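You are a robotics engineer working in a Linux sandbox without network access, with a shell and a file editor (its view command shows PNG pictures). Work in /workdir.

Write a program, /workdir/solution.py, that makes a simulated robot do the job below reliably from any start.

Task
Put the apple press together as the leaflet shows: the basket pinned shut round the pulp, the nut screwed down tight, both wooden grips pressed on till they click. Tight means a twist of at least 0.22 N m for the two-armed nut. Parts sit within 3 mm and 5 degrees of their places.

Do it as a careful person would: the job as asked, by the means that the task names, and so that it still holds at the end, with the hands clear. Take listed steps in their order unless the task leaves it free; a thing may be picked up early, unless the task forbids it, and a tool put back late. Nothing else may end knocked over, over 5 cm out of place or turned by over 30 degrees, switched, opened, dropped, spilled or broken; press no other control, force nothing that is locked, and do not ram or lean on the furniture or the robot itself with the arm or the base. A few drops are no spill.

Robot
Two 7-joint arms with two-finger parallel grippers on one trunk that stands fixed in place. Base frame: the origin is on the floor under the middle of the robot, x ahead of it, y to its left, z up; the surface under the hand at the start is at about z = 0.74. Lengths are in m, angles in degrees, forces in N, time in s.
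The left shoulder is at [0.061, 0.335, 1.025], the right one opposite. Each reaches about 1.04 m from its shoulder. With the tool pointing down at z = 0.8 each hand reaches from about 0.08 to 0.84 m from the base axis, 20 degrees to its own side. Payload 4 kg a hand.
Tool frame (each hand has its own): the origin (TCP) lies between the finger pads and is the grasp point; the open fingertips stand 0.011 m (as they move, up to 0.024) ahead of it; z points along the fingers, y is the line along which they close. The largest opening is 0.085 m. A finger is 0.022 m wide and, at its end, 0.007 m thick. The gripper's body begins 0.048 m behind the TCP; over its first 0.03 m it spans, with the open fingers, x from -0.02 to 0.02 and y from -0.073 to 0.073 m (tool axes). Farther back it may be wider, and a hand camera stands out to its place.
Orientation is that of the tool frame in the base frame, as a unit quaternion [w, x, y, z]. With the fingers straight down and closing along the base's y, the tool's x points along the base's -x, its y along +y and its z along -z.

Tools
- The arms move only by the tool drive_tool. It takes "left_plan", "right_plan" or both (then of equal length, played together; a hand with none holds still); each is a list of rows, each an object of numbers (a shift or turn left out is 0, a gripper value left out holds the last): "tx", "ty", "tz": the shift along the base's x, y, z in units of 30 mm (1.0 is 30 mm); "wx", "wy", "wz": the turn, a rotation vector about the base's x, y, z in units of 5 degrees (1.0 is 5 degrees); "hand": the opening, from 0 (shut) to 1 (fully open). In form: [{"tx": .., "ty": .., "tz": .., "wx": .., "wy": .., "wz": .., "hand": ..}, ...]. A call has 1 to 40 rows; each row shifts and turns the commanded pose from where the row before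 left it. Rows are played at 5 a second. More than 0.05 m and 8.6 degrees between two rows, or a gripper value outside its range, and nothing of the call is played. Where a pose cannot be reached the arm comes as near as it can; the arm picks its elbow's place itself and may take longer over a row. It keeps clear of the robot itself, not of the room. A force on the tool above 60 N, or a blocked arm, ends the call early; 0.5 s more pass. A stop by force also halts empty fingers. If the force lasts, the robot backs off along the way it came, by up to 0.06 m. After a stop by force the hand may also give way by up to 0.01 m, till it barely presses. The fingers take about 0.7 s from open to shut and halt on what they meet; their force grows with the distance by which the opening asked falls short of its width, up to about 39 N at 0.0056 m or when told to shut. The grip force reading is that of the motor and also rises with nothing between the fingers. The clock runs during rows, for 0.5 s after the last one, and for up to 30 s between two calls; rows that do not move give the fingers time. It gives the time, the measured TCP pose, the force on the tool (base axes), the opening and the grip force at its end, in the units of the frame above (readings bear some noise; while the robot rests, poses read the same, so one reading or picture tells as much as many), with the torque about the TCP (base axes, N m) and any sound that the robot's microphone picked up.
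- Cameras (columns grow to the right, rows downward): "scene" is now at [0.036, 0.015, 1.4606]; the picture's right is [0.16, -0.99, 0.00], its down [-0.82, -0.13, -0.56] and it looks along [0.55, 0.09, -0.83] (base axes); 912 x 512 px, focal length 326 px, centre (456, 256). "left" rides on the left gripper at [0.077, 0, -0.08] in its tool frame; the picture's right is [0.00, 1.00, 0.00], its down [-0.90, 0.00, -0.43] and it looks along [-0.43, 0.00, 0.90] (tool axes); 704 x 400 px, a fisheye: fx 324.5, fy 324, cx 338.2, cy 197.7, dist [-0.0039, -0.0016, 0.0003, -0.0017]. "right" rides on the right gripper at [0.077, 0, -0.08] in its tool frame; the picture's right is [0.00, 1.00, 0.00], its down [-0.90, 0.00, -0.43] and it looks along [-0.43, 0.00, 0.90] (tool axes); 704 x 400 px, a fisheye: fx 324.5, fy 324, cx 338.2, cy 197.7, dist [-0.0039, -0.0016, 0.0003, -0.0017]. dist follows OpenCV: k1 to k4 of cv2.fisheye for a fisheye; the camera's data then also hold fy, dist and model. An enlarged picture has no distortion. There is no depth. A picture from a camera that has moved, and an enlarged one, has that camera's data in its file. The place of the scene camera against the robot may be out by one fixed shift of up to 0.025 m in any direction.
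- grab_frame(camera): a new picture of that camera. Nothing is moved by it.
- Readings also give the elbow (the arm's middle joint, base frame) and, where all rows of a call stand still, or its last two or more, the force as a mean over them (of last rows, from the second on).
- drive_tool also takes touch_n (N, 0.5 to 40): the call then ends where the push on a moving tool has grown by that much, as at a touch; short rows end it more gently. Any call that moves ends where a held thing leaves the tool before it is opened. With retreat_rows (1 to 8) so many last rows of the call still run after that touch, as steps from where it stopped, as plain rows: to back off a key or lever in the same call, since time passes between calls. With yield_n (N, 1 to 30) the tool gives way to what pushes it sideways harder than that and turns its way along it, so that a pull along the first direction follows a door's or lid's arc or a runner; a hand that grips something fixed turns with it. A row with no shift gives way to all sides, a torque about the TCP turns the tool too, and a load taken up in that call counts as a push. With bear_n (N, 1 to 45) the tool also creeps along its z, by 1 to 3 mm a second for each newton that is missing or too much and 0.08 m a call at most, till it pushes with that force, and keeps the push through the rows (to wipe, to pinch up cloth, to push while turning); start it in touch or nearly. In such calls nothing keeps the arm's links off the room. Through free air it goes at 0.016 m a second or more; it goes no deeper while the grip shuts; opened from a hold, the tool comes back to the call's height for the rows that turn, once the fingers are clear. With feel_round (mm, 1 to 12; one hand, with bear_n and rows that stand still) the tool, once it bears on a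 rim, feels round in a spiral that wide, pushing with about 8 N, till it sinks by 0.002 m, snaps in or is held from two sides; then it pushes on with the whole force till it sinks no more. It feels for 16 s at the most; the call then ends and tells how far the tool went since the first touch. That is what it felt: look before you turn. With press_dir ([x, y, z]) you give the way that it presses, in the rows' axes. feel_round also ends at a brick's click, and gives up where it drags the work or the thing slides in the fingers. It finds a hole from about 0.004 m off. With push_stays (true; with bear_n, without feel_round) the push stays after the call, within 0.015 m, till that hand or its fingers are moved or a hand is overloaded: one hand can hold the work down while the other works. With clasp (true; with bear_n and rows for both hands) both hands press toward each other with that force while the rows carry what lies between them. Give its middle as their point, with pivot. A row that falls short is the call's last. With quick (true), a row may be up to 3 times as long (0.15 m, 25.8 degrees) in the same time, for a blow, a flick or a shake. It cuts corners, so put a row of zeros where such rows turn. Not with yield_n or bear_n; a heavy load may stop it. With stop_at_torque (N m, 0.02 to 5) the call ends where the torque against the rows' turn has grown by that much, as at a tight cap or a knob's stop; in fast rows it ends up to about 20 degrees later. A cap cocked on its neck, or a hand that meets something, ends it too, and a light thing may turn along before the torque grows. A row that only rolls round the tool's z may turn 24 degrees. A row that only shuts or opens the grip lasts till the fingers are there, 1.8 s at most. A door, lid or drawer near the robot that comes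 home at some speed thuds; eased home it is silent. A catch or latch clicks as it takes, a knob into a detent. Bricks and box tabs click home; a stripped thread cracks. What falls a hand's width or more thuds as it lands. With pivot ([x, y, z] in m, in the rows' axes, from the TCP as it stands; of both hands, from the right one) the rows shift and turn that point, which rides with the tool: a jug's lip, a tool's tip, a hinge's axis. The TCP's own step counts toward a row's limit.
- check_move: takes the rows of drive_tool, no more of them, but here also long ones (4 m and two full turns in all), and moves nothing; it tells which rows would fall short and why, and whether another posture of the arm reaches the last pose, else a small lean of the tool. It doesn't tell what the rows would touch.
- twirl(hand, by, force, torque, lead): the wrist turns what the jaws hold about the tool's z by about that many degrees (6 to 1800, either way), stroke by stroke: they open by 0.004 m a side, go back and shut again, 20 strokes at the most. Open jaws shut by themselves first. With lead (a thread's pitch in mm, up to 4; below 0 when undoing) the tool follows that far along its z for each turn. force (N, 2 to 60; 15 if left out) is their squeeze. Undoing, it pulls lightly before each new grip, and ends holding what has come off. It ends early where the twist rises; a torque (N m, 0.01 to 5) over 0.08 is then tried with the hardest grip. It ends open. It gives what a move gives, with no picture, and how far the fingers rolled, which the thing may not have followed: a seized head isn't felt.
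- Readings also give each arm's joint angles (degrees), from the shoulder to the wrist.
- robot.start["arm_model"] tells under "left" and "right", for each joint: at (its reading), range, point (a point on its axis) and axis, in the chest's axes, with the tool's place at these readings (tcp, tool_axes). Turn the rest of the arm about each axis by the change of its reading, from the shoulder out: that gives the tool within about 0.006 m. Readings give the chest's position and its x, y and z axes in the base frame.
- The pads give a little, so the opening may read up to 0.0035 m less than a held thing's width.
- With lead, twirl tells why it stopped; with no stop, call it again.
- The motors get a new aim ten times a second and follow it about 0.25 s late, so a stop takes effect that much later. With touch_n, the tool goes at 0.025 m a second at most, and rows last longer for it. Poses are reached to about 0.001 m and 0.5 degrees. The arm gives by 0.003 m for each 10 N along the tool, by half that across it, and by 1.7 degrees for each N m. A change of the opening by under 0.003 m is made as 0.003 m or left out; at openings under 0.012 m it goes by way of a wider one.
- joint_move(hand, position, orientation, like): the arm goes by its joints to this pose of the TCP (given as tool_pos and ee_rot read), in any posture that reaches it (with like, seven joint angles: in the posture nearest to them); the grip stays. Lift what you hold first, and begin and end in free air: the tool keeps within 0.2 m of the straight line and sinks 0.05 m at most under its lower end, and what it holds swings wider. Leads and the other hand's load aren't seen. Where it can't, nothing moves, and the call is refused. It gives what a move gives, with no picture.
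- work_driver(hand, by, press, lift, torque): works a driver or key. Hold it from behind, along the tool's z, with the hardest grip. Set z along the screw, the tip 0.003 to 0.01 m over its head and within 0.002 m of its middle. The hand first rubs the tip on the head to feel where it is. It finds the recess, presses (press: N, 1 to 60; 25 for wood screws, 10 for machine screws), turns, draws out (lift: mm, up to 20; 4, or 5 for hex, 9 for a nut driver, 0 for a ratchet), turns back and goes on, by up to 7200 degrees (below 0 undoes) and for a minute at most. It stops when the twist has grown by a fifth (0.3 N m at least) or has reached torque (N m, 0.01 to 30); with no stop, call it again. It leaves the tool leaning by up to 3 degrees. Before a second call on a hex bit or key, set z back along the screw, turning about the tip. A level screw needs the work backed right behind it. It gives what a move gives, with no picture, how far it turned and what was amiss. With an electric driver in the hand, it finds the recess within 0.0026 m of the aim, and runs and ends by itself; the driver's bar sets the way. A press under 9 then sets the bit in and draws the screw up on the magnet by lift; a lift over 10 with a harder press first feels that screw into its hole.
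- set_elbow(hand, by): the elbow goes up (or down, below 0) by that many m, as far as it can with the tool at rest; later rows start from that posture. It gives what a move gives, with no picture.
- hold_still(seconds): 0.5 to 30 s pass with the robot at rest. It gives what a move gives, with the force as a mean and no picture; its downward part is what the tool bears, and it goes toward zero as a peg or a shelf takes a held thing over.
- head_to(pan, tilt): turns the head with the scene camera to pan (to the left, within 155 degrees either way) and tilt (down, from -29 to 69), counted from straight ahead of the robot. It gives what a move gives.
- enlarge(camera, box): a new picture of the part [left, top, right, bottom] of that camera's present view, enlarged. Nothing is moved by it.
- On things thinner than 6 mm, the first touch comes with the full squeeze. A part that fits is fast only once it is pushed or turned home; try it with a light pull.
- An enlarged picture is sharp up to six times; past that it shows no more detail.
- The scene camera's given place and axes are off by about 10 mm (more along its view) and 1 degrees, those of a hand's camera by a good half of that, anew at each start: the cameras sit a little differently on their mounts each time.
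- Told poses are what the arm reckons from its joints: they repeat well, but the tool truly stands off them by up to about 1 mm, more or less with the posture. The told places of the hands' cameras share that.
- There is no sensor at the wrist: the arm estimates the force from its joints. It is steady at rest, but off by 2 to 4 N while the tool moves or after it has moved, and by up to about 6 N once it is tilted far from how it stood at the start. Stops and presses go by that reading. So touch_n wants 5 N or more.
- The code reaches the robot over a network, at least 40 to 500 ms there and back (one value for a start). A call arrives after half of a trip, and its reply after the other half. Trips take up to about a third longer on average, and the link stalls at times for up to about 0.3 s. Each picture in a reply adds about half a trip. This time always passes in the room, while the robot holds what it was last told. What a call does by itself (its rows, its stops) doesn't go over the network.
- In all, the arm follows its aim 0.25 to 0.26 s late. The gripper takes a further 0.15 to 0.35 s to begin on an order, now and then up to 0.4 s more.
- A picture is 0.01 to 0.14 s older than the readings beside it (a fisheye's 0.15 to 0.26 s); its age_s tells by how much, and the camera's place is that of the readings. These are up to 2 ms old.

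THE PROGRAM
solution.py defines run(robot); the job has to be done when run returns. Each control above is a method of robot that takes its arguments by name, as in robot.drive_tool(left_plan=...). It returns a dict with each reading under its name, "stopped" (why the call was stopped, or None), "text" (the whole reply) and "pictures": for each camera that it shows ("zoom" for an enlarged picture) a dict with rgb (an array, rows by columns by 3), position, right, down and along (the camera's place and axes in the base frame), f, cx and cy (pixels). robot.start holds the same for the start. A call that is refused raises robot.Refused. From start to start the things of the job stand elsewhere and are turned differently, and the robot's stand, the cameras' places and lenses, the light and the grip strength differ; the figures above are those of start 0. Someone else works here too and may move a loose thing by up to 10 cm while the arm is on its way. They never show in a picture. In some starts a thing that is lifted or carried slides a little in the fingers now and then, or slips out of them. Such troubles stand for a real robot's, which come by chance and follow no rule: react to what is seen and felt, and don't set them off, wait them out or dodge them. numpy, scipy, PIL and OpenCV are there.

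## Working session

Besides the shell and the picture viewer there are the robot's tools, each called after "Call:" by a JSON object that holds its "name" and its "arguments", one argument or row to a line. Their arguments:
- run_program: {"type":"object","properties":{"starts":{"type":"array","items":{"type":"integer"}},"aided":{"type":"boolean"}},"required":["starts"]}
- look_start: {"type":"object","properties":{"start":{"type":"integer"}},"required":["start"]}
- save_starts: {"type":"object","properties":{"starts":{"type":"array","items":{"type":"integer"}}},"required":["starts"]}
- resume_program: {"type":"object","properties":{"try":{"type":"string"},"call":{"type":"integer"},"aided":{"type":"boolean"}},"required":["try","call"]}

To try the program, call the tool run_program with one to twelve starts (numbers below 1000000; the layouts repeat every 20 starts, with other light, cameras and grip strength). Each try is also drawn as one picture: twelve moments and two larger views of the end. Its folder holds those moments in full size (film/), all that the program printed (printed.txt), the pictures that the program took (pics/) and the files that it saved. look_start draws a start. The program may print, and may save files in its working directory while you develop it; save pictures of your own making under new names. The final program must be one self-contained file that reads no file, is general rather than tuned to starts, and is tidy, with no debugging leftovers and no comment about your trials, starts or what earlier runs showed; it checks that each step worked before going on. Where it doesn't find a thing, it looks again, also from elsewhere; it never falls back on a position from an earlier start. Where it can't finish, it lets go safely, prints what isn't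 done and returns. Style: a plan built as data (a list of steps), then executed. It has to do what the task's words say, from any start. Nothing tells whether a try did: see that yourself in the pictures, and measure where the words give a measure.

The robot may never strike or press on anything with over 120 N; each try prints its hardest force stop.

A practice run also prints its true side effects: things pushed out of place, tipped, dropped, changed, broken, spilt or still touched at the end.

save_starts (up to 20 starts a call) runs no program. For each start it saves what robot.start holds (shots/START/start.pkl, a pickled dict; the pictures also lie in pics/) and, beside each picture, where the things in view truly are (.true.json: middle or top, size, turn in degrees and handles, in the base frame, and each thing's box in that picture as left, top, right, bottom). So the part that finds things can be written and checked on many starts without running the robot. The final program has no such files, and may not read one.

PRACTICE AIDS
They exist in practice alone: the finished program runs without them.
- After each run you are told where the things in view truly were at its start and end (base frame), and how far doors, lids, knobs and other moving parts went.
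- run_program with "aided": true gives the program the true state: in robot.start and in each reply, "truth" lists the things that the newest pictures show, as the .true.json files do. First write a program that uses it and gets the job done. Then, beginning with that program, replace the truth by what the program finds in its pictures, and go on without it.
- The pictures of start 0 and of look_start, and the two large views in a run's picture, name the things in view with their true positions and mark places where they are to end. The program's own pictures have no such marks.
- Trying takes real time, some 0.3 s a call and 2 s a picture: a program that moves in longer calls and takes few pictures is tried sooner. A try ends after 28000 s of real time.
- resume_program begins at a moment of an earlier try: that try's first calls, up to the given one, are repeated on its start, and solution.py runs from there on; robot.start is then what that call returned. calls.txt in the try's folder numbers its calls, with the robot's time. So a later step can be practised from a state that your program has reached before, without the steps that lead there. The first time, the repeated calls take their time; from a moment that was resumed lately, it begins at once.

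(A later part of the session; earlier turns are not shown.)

```bash
cd /workdir/dev; cat p4_job.py
```

```text
# ---------------------------------------------------------------------------------------- parts

ROUND, ACROSS = range(0, 360, 15), (-90, 90)
TAKING, LEAVING = 0.02, 0.012  # how much wider than a part the fingers open


def resting(shape, turn=(0, 0, 0), yaws=ROUND, lift=0):
    """Poses of a turned shape on the table, with its middle over the origin."""
    frame = pose(turn=turn) @ pose(-shape.middle)
    return [pose((TABLE + lift * MM - shape.lowest(frame)) * Z, yaw * Z) @ frame for yaw in yaws]


@dataclass
class Grasp:
    """The tool's pose in a part's frame, the part's width between the fingers, and how little it is liked."""
    tool: np.ndarray
    width: float
    cost: float


def pinches(width, *styles, yaws=ROUND, place=np.eye(4), cost=0):
    """Grasps of a width (mm) about the z axis of place.

    A style is (pitch, how far the fingertips reach past that axis, their height), in degrees and mm.
    """
    return [Grasp(backed(place @ at(0, 0, 0, yaw) @ at(-past * np.sign(pitch), 0, height) @ pointing(0, pitch),
                         fingertip(width * MM)), width * MM, cost + abs(pitch) / 100 + 0.5 * (pitch < 0))
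            for pitch, past, height in styles for yaw in yaws]


def both_ways(*styles):
    return [(side * pitch, past, height) for pitch, past, height in styles for side in (1, -1)]


@dataclass
class Kind:
    """What parts of one sort have in common.

    margin: half the width of its slimmest telling feature, in mm. proof: the quality of fit that tells it from
    other things. rests: its upright poses on the table; falls: lists of those it may take after a fall.
    grasps serve to put it on the press, aids only to set it straight. turns: yaws that serve as well on the press.
    flips: changes of its pose after which it looks much the same but is the wrong way up.
    """
    shape: Shape
    margin: float
    proof: float
    rests: list
    falls: list = ()
    grasps: list = ()
    aids: list = ()
    turns: list = (0,)
    flips: list = ()


def half_kind(shape):
    flip = at(0, 0, 85) @ pose(turn=180 * X)
    staves = {angle: at(0, 0, 0, angle) @ at(60.2, 0, 0) for angle in (0, -40, 40, -60, 60, -80, 80)}
    by_an_end = [grasp for stave in staves.values() for place in (stave, flip @ stave)
                 for grasp in pinches(9, (0, 0, 68), *both_ways((45, 4, 70)), yaws=ACROSS, place=place, cost=1)]
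    by_an_edge = [grasp for angle in (-80, 80)
                  for grasp in pinches(9, *both_ways((90, 7, 30)), yaws=ACROSS, place=staves[angle], cost=1)]
    itself, hand = Room([(shape, np.eye(4))]), hand_shape(round(9 + TAKING / MM))
    return Kind(shape, 4, 0.65, resting(shape, yaws=range(0, 360, 6)),
                [resting(shape, pitch * Y, range(0, 360, 6)) for pitch in (90, -90, 180)],
                pinches(9, *both_ways((25, 4, 68)), yaws=ACROSS, place=staves[0]),
                [grasp for grasp in by_an_end + by_an_edge if not itself.bars(hand, grasp.tool)], flips=[flip])


def ring_kind(shape, margin, width, tips):
    return Kind(shape, margin, 0.72, resting(shape, yaws=[0]), [resting(shape, 90 * Y)],
                pinches(width, (0, 0, tips)),
                pinches(width, *both_ways((25, 4, 6), (45, 8, 9), (90, 10, 5)))
                + pinches(width, *both_ways((45, -1, 9)), cost=2) + pinches(width - 2, *both_ways((45, -9, 9)), cost=4),
                ROUND)


def lengthwise(length, radius):
    """Grasps of a lying rod by its two ends."""
    styles = (0, 0, 1 - radius), *both_ways((30, 2, 6.5 - radius), (50, 2, 9.5 - radius))
    return pinches(length, *styles, yaws=ACROSS, place=pose(length / 2 * MM * Z, -90 * Y), cost=1.5)


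HOLDER_KIND = Kind(HOLDER, 4, 0.75, resting(HOLDER, yaws=range(0, 90, 10)))
PIN_KIND = Kind(PIN, 2.5, 0.72, [], [resting(PIN, 90 * Y), resting(PIN, 180 * Y, [0]), resting(PIN, yaws=[0])],
                pinches(15, (0, 0, 35))
                + pinches(15, *both_ways((30, -3, 40.5), (45, -1.3, 38.2), (60, 1, 36.5)), cost=1),
                pinches(15, *both_ways((90, 6.5, 43), (135, 0, 45.5))) + lengthwise(54, 7.5)
                + pinches(15, *both_ways((45, 0, 41), (90, 3, 50), (120, 3, 35)), cost=2)
                + pinches(6, *both_ways((60, 0, 4), (90, 4, 7), (105, 3, 8), (120, 0, 12), (135, -1, 17), (150, -2, 14),
                                        (165, -6, 16)), cost=2), ROUND)
SPACER_KIND = ring_kind(SPACER, 3, 50, 1.5)
GRIP_KIND = Kind(GRIP, 3, 0.62, resting(GRIP, yaws=[0]), [resting(GRIP, 90 * Y), resting(GRIP, 180 * Y, [0])],
                 pinches(24, (0, 0, 12), (25, 3, 16))
                 + pinches(24, *both_ways((30, 0.5, 25.5), (45, 2.2, 23.2), (60, 4.5, 21.5)), cost=1),
                 pinches(24, *both_ways((90, 10.5, 28), (135, 2.2, 31.8))) + lengthwise(42, 11), ROUND)
NUT_KIND = Kind(NUT, 3, 0.58, resting(NUT, yaws=range(0, 180, 6)), [resting(NUT, 90 * X, range(0, 360, 6))],
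                pinches(31, (0, 0, 4), yaws=(0, 180)),
                pinches(31, *both_ways((25, 4, 7)), yaws=(0, 180))
                + [grasp for end in (-53, 53) for grasp in
                   pinches(8, *both_ways((45, 0, 28), (90, 6, 32)), yaws=ACROSS, place=at(end, 0, 0), cost=1)], ROUND)
KINDS = {
    "pan": Kind(PAN, 6, 0.5, resting(PAN, yaws=[0], lift=24)),
    "leaflet": Kind(LEAFLET, 10, 0.4, resting(LEAFLET, yaws=range(-40, 41, 4))),
    "black-eyed half": half_kind(BLACK_HALF),
    "red-eyed half": half_kind(RED_HALF),
    "disc": Kind(DISC, 5, 0.7, resting(DISC, yaws=[0]), [], pinches(40, (25, 3, 19)),
                 pinches(40, (0, 0, 19), *both_ways((40, 5, 22))), ROUND),
    "first holder": HOLDER_KIND, "second holder": HOLDER_KIND,
    "first pin": PIN_KIND, "second pin": PIN_KIND,
    "nut": NUT_KIND,
    "first spacer": SPACER_KIND, "second spacer": SPACER_KIND,
    "washer": ring_kind(WASHER, 2.5, 38, 1),
    "first grip": GRIP_KIND, "second grip": GRIP_KIND,
}
LOOKALIKES = {BLACK_HALF: RED_HALF, RED_HALF: BLACK_HALF}


@dataclass(eq=False)
class Part:
    """frame is where it was last seen, known tells whether that still holds, fitted whether it is on the press."""
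    name: str
    kind: Kind
    frame: np.ndarray = None
    known: bool = False
    fitted: bool = False

    @property
    def shape(self):
        return self.kind.shape

    @property
    def middle(self):
        return carry(self.frame, self.shape.middle)


@dataclass
class Seat:
    """Where a part belongs, in the frame of a base part, and how much higher it may come to rest."""
    base: str
    place: np.ndarray
    slack: float = 4 * MM


# ---------------------------------------------------------------------------------------- bench

OVERLOOKS = np.array([(0.5, 0.1), (0.5, 0.4), (0.48, -0.18), (0.66, 0.1), (0.35, 0.25), (0.35, -0.05),
                      (0.62, -0.32), (0.62, 0.5), (0.36, 0.52), (0.38, -0.38)])
PARKED = {"left": pose((0.42, 0.6, 1.12)) @ pointing(210), "right": pose((0.46, -0.48, 1.12)) @ pointing(160)}
NUDGES = [(0, 0), (0, 0), (1.2, 0), (-1.2, 0), (0, 1.2), (0, -1.2), (1.8, 1.8), (-1.8, -1.8), (1.8, -1.8), (-1.8, 1.8)]
GUTTER, RIM = 0.03, 0.045  # the pan's floor round the basket, and the top of its wall, over the table
PIN_HEAD = 0.043 * Z
# Poses of a pin that has its head in the gutter, over the origin; the first one stands straight.
LEANING = [pose(GUTTER * Z - carry(rest, PIN_HEAD) * (1, 1, 0)) @ rest
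           for pitch in (180, 140, 115, 100) for rest in resting(PIN, pitch * Y, ROUND if pitch < 180 else [0])]


def leeway(frame):
    """How far a fit may shift (mm) and turn a part from a pose at which it rests."""
    return (10, 10, 0.3, 0, 0, 10) if tilt(frame) < 1 and frame[2, 3] < TABLE + 5 * MM else (6, 6, 1.5, 4, 4, 10)


def outline(view, part, frame):
    """How well the colours in a picture agree with the outline of a part at this pose."""
    return contrast(view, part.shape, frame, grid(), 0.7 * part.kind.margin * MM)[0]


def best_fit(fits, lead=0):
    """The fit of the highest quality; the first one has so much of a lead."""
    first, *others = fits
    return max([first, *others], key=lambda fit: fit.quality + lead * (fit is first))


class Bench:
    """The robot's two hands, of which one works at a time, and what it knows of the things on the table."""

    def __init__(self, robot):
        readings = dict(robot.start)
        self.hands = {side: Hand(robot, side, readings) for side in SHOULDERS}
        self.hand = None
        self.parts = {name: Part(name, kind) for name, kind in KINDS.items()}
        self.pan = self.parts["pan"]
        self.setbacks = 0
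        self.misses = []
        self.chance = np.random.default_rng(0)

    def scenery(self, left_out=None):
        return [(part.shape, part.frame) for part in self.parts.values() if part.known and part is not left_out]

    def whim(self):
        """A small random cost that makes a choice come out differently after a setback."""
        return min(self.setbacks, 3) * 0.3 * self.chance.random()

    # Moving about

    def travel(self, goal, hovering=False):
        """Goes to a pose through free air, or with hovering to the lowest free pose over it.

        A load stays low over the table and rises only just before the press.
        """
        hand = self.hand
        room, body, start = Room(self.scenery(hand.load)), hand.body, hand.tool
        margin, step = (0.018, 0.02) if hand.load else (0.03, 0.035)
        goal = room.clear(goal, body, margin) if hovering else goal
        low, high = sorted((start[2, 3], goal[2, 3]))

        def free_height(tool):
            if hand.load:
                tool = levelled(tool, high if apart(tool, self.pan.frame) < 0.17 else low)
            else:
                tool = levelled(tool, max(tool[2, 3], min(high, 0.9)))
            roomy = room.clear(tool, body, margin)
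            return (roomy if hand.strain(roomy) < 4 else room.clear(tool, body, 0.01))[2, 3]

        poses = hand.path(start, goal, step)
        heights = np.array([start[2, 3], *map(free_height, poses), goal[2, 3]])
        heights = np.minimum(np.maximum.accumulate(heights), np.maximum.accumulate(heights[::-1])[::-1])
        hand.move(*(levelled(tool, heights[i:i + 3].max()) for i, tool in enumerate(poses)), goal, step=step)

    def park(self):
        """Takes the hand out of the way; by its joints if the arm is twisted, once it is high over the table."""
        if hand := self.hand:
            try:
                self.travel(PARKED[hand.side])
            except Trouble:
                high = levelled(hand.tool, max(hand.tool[2, 3], 1.08))
                hand.follow([pose(high[:3, 3]) @ pointing(lean_and_yaw(high)[1])], 0.02)
                if hand.tool[2, 3] < 1.02:
                    raise
            if hand.twisted:
                hand.jump(PARKED[hand.side])

    def use(self, hand):
        """Gives the work to a hand, untwisted and with the other one out of its way."""
        if hand is not self.hand:
            self.hand = next(other for other in self.hands.values() if other is not hand)
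            self.park()
            self.hand = hand
        if hand.twisted:
            self.park()
        return hand

    def nearer_hand(self, point):
        return self.hands["left" if point[1] > MIDLINE else "right"]

    def overlook(self, spot):
        """A wide picture of the table from over a spot."""
        hand = self.use(self.nearer_hand(spot))
        self.travel(camera_over(spot, 1.18, hand.easy_yaw(spot), 14))
        hand.spread(WIDEST)
        return hand.look(np.append(spot, TABLE), 0.3)

    # Finding things

    def look_at(self, part, frame):
        return self.hand.look(carry(frame, part.shape.middle), 1.2 * part.shape.radius + 0.012)

    def fit(self, views, part, start, spread, **options):
        return refine(views, part.shape, start, spread, blockers=self.scenery(part), **options)

    def is_taken(self, part, frame):
        """Whether a part at this pose would lie in another thing that is known."""
        points = carry(frame, part.shape.cloud)
        low, high = points[:, 2].min() + 4 * MM, points[:, 2].max() - MM
        for shape, place in self.scenery(part):
            other = carry(place, shape.cloud)
            tree = cKDTree(other[(low < other[:, 2]) & (other[:, 2] < high), :2])
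            if np.mean(tree.query(points[:, :2])[0] < 5 * MM) > 0.4:
                return True
        return False

    def exposure(self, part, frame, eye):
        """The share of a part at this pose that no other thing hides from an eye."""
        points = carry(frame, some(part.shape.cloud, 80))
        hidden = [shape.hides(carry(inverse(place), eye), carry(inverse(place), points))
                  for shape, place in self.scenery(part)]
        return 1 - np.any(hidden, 0).mean()

    def evidence(self, view, part, fit, doubt=0):
        """How well a picture bears out a fit; 0 if it shows too little of the part or something else explains it."""
        in_view, in_all = (len(visible_edges(view, part.shape, fit.frame, 300, blockers).points)
                           for blockers in ([view.fingers, *self.scenery(part)], ()))
        lookalike = LOOKALIKES.get(part.shape)
        rivals = [other for other in self.parts.values() if other.shape is lookalike and not other.known]
        own, *others = (outline(view, candidate, fit.frame) for candidate in (part, *rivals))
        shown = fit.quality > part.kind.proof - doubt and in_view > (0.4 - doubt) * in_all
        return fit.quality * own * (shown and own > max([0.15, *others]))

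    def accept(self, view, part, fit):
        part.known = self.evidence(view, part, fit) > 0
        part.frame = fit.frame if part.known else part.frame
        return part.known

    def recognise(self, views, part, frame, postures):
        """Fits a part that is at about this pose, or there in another posture."""
        there, margin = pose(carry(frame, part.shape.middle) * (1, 1, 0)), part.kind.margin * MM
        starts = [search(views[0], part.shape, [there @ rest for rest in rests], grid(0.012, margin / 2), margin)[0][1]
                  for rests in postures]
        return best_fit(self.fit(views, part, start, leeway(start)) for start in (frame, *starts))

    def right_way_up(self, views, part, fit):
        """A fit, or that of the flipped part if the colours along its outline agree better with the pictures."""
        flipped = [self.fit(views, part, fit.frame @ flip, (2, 2, 1, 2, 2, 2)) for flip in part.kind.flips]
        return max([fit, *flipped], key=lambda fit: sum(outline(view, part, fit.frame) for view in views))

    def sight(self, part, frame, postures):
        view = self.look_at(part, frame)
        return view, part, self.recognise([view], part, frame, postures)

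    def inspect(self, part, frame, postures):
        """Looks from two sides whether a part is at about this pose; it may lean on something or lie on top of it."""
        middle, views = carry(frame, part.shape.middle), []
        hand = self.use(self.nearer_hand(middle))
< truncated lines 315-476 >
...0)
        return min(goals, key=lambda goal: (goal[1] + self.cost(hand, room, goal[0], grasp, LEAVING),
                                            hand.strain(goal[0] @ grasp.tool) - 5 * (goal[0] @ grasp.tool)[2, 3]))[0]

    def seat_goals(self, part, seat):
        return [(self.seat_pose(seat) @ at(0, 0, 0, yaw), 0) for yaw in part.kind.turns]

    def table_goals(self, part):
        """Poses for a part on a free spot of the table; it is best upright, or else with its top toward the robot.

        Chance decides among those that are about as good, so that a part isn't set down awkwardly time after time.
        """
        others = cKDTree(np.concatenate([carry(frame, shape.cloud)[:, :2] for shape, frame in self.scenery(part)]))
        spots = np.array([(x, y) for x in np.arange(0.52, 0.65, 0.02) for y in np.arange(-0.3, 0.5, 0.02)
                          if all(np.linalg.norm((x, y) - shoulder[:2]) > 0.55 for shoulder in SHOULDERS.values())])
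        merits = np.minimum(others.query(spots)[0] - part.shape.radius, 0.07)
        spot = spots[np.argmax(merits - 0.1 * np.linalg.norm(spots - part.middle[:2], axis=1))]
        rests = [rest @ at(0, 0, 0, yaw) for rest in sum(part.kind.falls, part.kind.rests) for yaw in part.kind.turns]
        return [(pose((*spot, 0)) @ rest, angle_between(rest[:3, 2], 2 * Z - X) / 6 + 0.5 * self.chance.random())
                for rest in rests if abs(part.shape.lowest(rest) - TABLE) < MM]

    def fetch(self, part, seat):
        """Takes a part up in a way that serves at its seat. One that lies badly for this is first set straight."""
        for _ in range(3):
            if not part.known:
                self.find_again(part)
            if choice := self.plan(part, part.kind.grasps, self.seat_goals(part, seat)):
                return self.pick(part, *choice)
            choice = self.plan(part, [*part.kind.grasps, *part.kind.aids], self.table_goals(part))
            if not choice:
                break
            self.pick(part, *choice)
            self.set_down()
        part.known = False
        raise Trouble(f"the fingers can't get at the {part.name}")

    def pick(self, part, hand, grasp):
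        self.use(hand).spread(grasp.width + TAKING)
        expected = part.frame
        self.misses.append(expected @ grasp.tool)  # it counts as one until it has succeeded
        self.travel(backed(expected @ grasp.tool, 0.07))
        view = self.look_at(part, expected)
        if not self.accept(view, part, self.fit([view], part, expected, leeway(expected))):
            raise Trouble(f"the {part.name} isn't where it was")
        goal = part.frame @ grasp.tool
        goal = raised(goal, max(-headroom(goal, grasp.width), 0))
        hand.move(backed(goal, 0.05))
        if hand.feel(goal, 5 * MM) < 3 * MM:
            hand.spread(0)
            if abs(hand.opening - grasp.width) < 4 * MM:
                hand.load, hand.hold = part, inverse(hand.tool) @ part.frame
                if self.see_load():
                    self.misses.pop()
                    return self.lift()
            hand.spread(grasp.width + TAKING)
        part.known = False
        hand.move(backed(hand.tool, 0.07))
        raise Trouble(f"the fingers missed the {part.name}")

    def lift(self):
        """Lifts the load a little. One under the pan, or a pin in its gutter, is first drawn out from there."""
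        hand = self.hand
        points = carry(hand.load.frame, hand.load.shape.cloud)
        in_gutter = hand.load.shape is PIN and points[:, 2].min() > TABLE + GUTTER - 4 * MM
        low = points[points[:, 2] < TABLE + (RIM if in_gutter else GUTTER - 4 * MM)]
        pan, shift = cKDTree(carry(self.pan.frame, PAN.cloud)[:, :2]), np.zeros(3)
        while len(low) and pan.query((low + shift)[:, :2])[0].min() < 6 * MM:
            shift += 5 * MM * toward(bearing(hand.load.middle - self.pan.frame[:3, 3]))
        start = raised(hand.tool, RIM - GUTTER if in_gutter else 2 * MM)
        hand.move(start, pose(shift) @ start, raised(pose(shift) @ start, 0.013), step=0.005)

    def see_load(self):
        """Measures how the part lies in the fingers, where it may have slid or turned. Tells whether it was seen."""
        hand, part = self.hand, self.hand.load
        view = hand.look(part.middle, 1.15 * part.shape.radius + 0.005)
        fit = self.fit([view], part, part.frame, (1.5, 0.5, 3, 1, 2, 1.5), axes=hand.tool, reach=3 * MM)
        if fit.quality < 0.8:
            starts = [raised(part.frame, drop * MM) for drop in (4, 0, -4, -8, -12)]
            starts += [pivoted(part.frame, carry(hand.tool, 0.015 * Z), turn * part.frame[:3, 2])
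                       for turn in (-8, -4, 4, 8) if part.shape in LOOKALIKES]
            others = [self.fit([view], part, start, (3, 1, 3, 2, 6, 2), axes=hand.tool) for start in starts]
            others = [other for other in others if part.shape.lowest(other.frame) > TABLE - 2 * MM]
            fit = best_fit([fit, *others], lead=0.05)
        if fit.quality > 0.5:
            part.frame, hand.hold = fit.frame, inverse(hand.tool) @ fit.frame
        return fit.quality > 0.5

    def see_work(self, base):
        """Measures the load and the part that it goes on from one viewpoint, so that the camera's errors cancel."""
        view = self.see_press()
        if base is not self.pan:
            fit = self.fit([view], base, base.frame, (2, 2, 1, 0, 0, 2))
            base.frame = fit.frame if fit.quality > 0.5 else base.frame
        if not self.see_load():
            raise Trouble(f"the {self.hand.load.name} has shifted in the fingers")

    def lower(self, seat):
        """Brings the load over its seat and feels it down; where it lands high, it is tried again a little aside."""
        hand, part, base = self.hand, self.hand.load, self.parts[seat.base]
        place = inverse(base.frame) @ self.best_goal(self.seat_goals(part, seat))
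        self.travel(base.frame @ place @ inverse(hand.hold), hovering=True)
        for count, (x, y) in enumerate(NUDGES):
            self.see_work(base)
            goal = base.frame @ at(x, y, 0) @ place @ inverse(hand.hold)
            hand.move(levelled(goal, hand.tool[2, 3]))
            hand.feel(raised(goal, -4 * MM), force=min(6 + count, 10))
            self.see_load()
            error = inverse(base.frame @ place) @ part.frame
            if error[2, 3] < seat.slack and np.linalg.norm(error[:2, 3]) < 4 * MM:
                return
            hand.move(raised(hand.tool, 8 * MM))
        raise Trouble(f"the {part.name} doesn't go down onto its seat")

    def let_go(self):
        self.hand.spread(self.hand.opening + LEAVING)
        self.hand.move(backed(self.hand.tool, 0.04))

    def set_down(self):
        """Puts the load, if there is one, on a free spot of the table, or else straight down if the arm stays stuck."""
        hand = self.hand
        if hand and (part := self.use(hand).load):
            goal = self.best_goal(self.table_goals(part)) @ inverse(hand.hold)
            try:
                self.travel(goal, hovering=True)
            except Trouble:
                if self.setbacks < 4 or not hand.load:
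                    raise
                goal = levelled(hand.tool, TABLE)
            hand.feel(raised(goal, -4 * MM))
            self.let_go()
            part.known = False


# ---------------------------------------------------------------------------------------- steps

STIRS = pinches(42, (0, 0, 5), yaws=(0, 180))
PLAY = 48  # how far the fingers turn from there before they meet the nut's arms
FIRM, HARD = 0.33, 0.47  # N m; the nut is tight at 0.22, and the torque reading is rough


def find_pan(bench):
    pan = bench.pan
    for spot in OVERLOOKS:
        view = bench.overlook(spot)
        score, frame = search(view, PAN, [pose((*spot, TABLE))], grid(0.2, 8 * MM), 6 * MM)[0]
        if score > 0.4:
            pan.frame, pan.known = locate_pan([view], frame, 0.015), True
            return
    raise Trouble("the pan is nowhere to be seen")


def calibrate(bench, side):
    """Learns how a hand's camera sits on its mount, from views of the pan from several sides."""
    if bench.setbacks:
        find_pan(bench)
    hand, pan, views = bench.use(bench.hands[side]), bench.pan, []
    middle = carry(pan.frame, 0.08 * Z)
    yaw = hand.easy_yaw(middle)
    for turn in (-100, -40, 40, 100):
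        tool = pose(turn=15 * toward(yaw + 90)) @ pointing(yaw + turn + 30 * bench.whim())
        bench.travel(camera_on(middle, 0.27, tool), hovering=True)
        views.append(hand.look(middle, 0.14))
    start = locate_pan(views, pan.frame, 0.03)
    fit = best_fit(refine(views, PAN, start, (10, 10, 0.3, 0, 0, 3), reach=reach * MM, mount_spread=(6, 6, 12, 1, 1, 1))
                   for reach in (12, 20, 28))
    if fit.quality < 0.62:
        raise Trouble(f"the pictures of the {side} camera don't agree on the pan")
    pan.frame, hand.mount = levelled(fit.frame, TABLE), hand.mount @ fit.change


def find_parts(bench):
    """Finds what stands on the table. A part that is missed here is searched for again when its turn comes."""
    bench.find([bench.parts["leaflet"]], np.roll(OVERLOOKS, -3, 0)[:4])
    bench.find([part for part in bench.parts.values() if part.name != "leaflet"], np.roll(OVERLOOKS, -1, 0))


def set_on(bench, name, seat):
    """Puts a part on its seat. One that was lost right over it may have dropped into place."""
    part = bench.parts[name]
    lost_there = not part.known and part.frame is not None and apart(part.frame, bench.seat_pose(seat)) < 0.03
    if lost_there and bench.sits(part, seat):
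        return
    bench.fetch(part, seat)
    bench.lower(seat)
    bench.let_go()
    part.known = False
    if not bench.sits(part, seat):
        raise Trouble(f"the {name} doesn't sit on its seat")


def stir(hand, nut, by, step):
    """Sets the open fingers on both sides of the nut's hub and pushes its arms round by up to so much.

    Gives the torque that stopped the stroke, or 0 if it ran to its end.
    """
    start = max((nut.frame @ grasp.tool for grasp in STIRS), key=lambda tool: wrap(hand.wrist(tool) + 50))
    hand.spread(STIRS[0].width)
    hand.move(levelled(start, hand.tool[2, 3]), raised(start, 0.02))
    if hand.feel(start, 4 * MM) > 3 * MM:
        hand.move(raised(start, 0.04))
        raise Trouble("the fingers don't get in beside the nut's arms")
    by, turned, unloaded = np.clip(hand.wrist(start) + 110 - PLAY, 30, by), -PLAY, hand.torque
    for _ in range(4):  # a stop before the fingers meet the arms is a false one
        ran = hand.roll(turned - by, step, stop_at_torque=FIRM)
        turned = wrap(lean_and_yaw(start)[1] - lean_and_yaw(hand.tool)[1] - 120) + 120 - PLAY
        if turned > -6:
            break
    torque = 0 if ran else max(hand.torque - unloaded, FIRM)
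    nut.frame = nut.frame @ at(0, 0, -turned / 180, -max(turned, 0))
    hand.roll(8)
    hand.move(raised(hand.tool, 0.03))
    return torque


def screw_down(bench, height):
    """Turns the nut down half a turn at a stroke, until it meets a hard torque, or a firm one three times running."""
    nut, pan = bench.parts["nut"], bench.pan
    hand = bench.use(min(bench.hands.values(), key=lambda hand: min(hand.strain(nut.frame @ g.tool) for g in STIRS)))
    view, stops, tight = bench.view_press(), 0, False
    for _ in range(36):
        fit = bench.see_upright(view, nut, nut.frame)
        if fit.quality < 0.5:
            raise Trouble("the nut can't be made out")
        place = inverse(pan.frame) @ fit.frame
        over = max(place[2, 3] / MM - height, 0)
        nut.frame = pan.frame @ at(0, 0, height + over * (not tight), bearing(place[:3, 0]))
        if tight and over > 3:
            raise Trouble("the nut jams before it is down")
        if tight:
            return
        torque = stir(hand, nut, 30, 2.5) if stops else stir(hand, nut, 180, 6)
        stops = stops + 1 if torque else 0
        tight = torque > HARD or stops == 3
        view = bench.view_press() if tight else bench.see_press()
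    raise Trouble("the nut doesn't get tight")


def press_home(bench, name, seat):
    """Presses on a grip with the shut fingertips until it snaps onto its stud."""
    room = Room(bench.scenery(bench.parts[name]))
    options = [(hand, push) for hand in bench.hands.values() for push in pinches(0, (0, 0, 42))]
    hand, push = min(options, key=lambda option: bench.cost(option[0], room, bench.seat_pose(seat), option[1], 0))
    bench.use(hand).spread(0)
    goal, snaps = bench.seat_pose(seat) @ push.tool, hand.snaps
    bench.travel(raised(goal, seat.slack + 0.008))
    for force in (18, 24, 30):
        hand.feel(raised(goal, -0.012), 1.5 * MM, force)
        hand.move(raised(hand.tool, 0.015))
        if hand.snaps > snaps:
            return
    raise Trouble(f"the {name} doesn't click")


STUDS = [Seat("nut", at(end, 0, 20), slack=12 * MM) for end in (53, -53)]
PLAN = [
    ("find the pan", find_pan, ()),
    ("calibrate the right camera", calibrate, ("right",)),
    ("calibrate the left camera", calibrate, ("left",)),
    ("find the parts", find_parts, ()),
    ("set the black-eyed half at the back", set_on, ("black-eyed half", Seat("pan", at(-1, 0, 30, 180)))),
    ("set the red-eyed half at the spout", set_on, ("red-eyed half", Seat("pan", at(1, 0, 30)))),
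    ("pin one side of the basket", set_on, ("first pin", Seat("pan", at(0.5, 80, 71)))),
    ("pin the other side of the basket", set_on, ("second pin", Seat("pan", at(0.5, -80, 71)))),
    ("lay the disc on the pulp", set_on, ("disc", Seat("pan", at(0, 0, 90)))),
    ("put on the first spacer", set_on, ("first spacer", Seat("pan", at(0, 0, 122)))),
    ("put on the second spacer", set_on, ("second spacer", Seat("pan", at(0, 0, 137)))),
    ("put on the washer", set_on, ("washer", Seat("pan", at(0, 0, 152)))),
    ("set the nut on the thread", set_on, ("nut", Seat("pan", at(0, 0, 172)))),
    ("screw the nut down tight", screw_down, (160,)),
    ("set the first grip on its stud", set_on, ("first grip", STUDS[0])),
    ("press the first grip home", press_home, ("first grip", STUDS[0])),
    ("set the second grip on its stud", set_on, ("second grip", STUDS[1])),
    ("press the second grip home", press_home, ("second grip", STUDS[1])),
]


def attempt(bench, action, *arguments):
    """Tries an action a few times, each time with empty hands. Tells whether it succeeded."""
    for bench.setbacks in range(6):
        try:
            bench.set_down()
            action(bench, *arguments)
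            return True
        except Trouble as trouble:
            print(f"Setback: {trouble}.")
    return False


def run(robot):
    bench, steps = Bench(robot), list(PLAN)
    while steps and attempt(bench, steps[0][1], *steps[0][2]):
        steps.pop(0)
    attempt(bench, Bench.park)
    print("Not done: " + "; ".join(title for title, _, _ in steps) + "." if steps else "The press is put together.")
```

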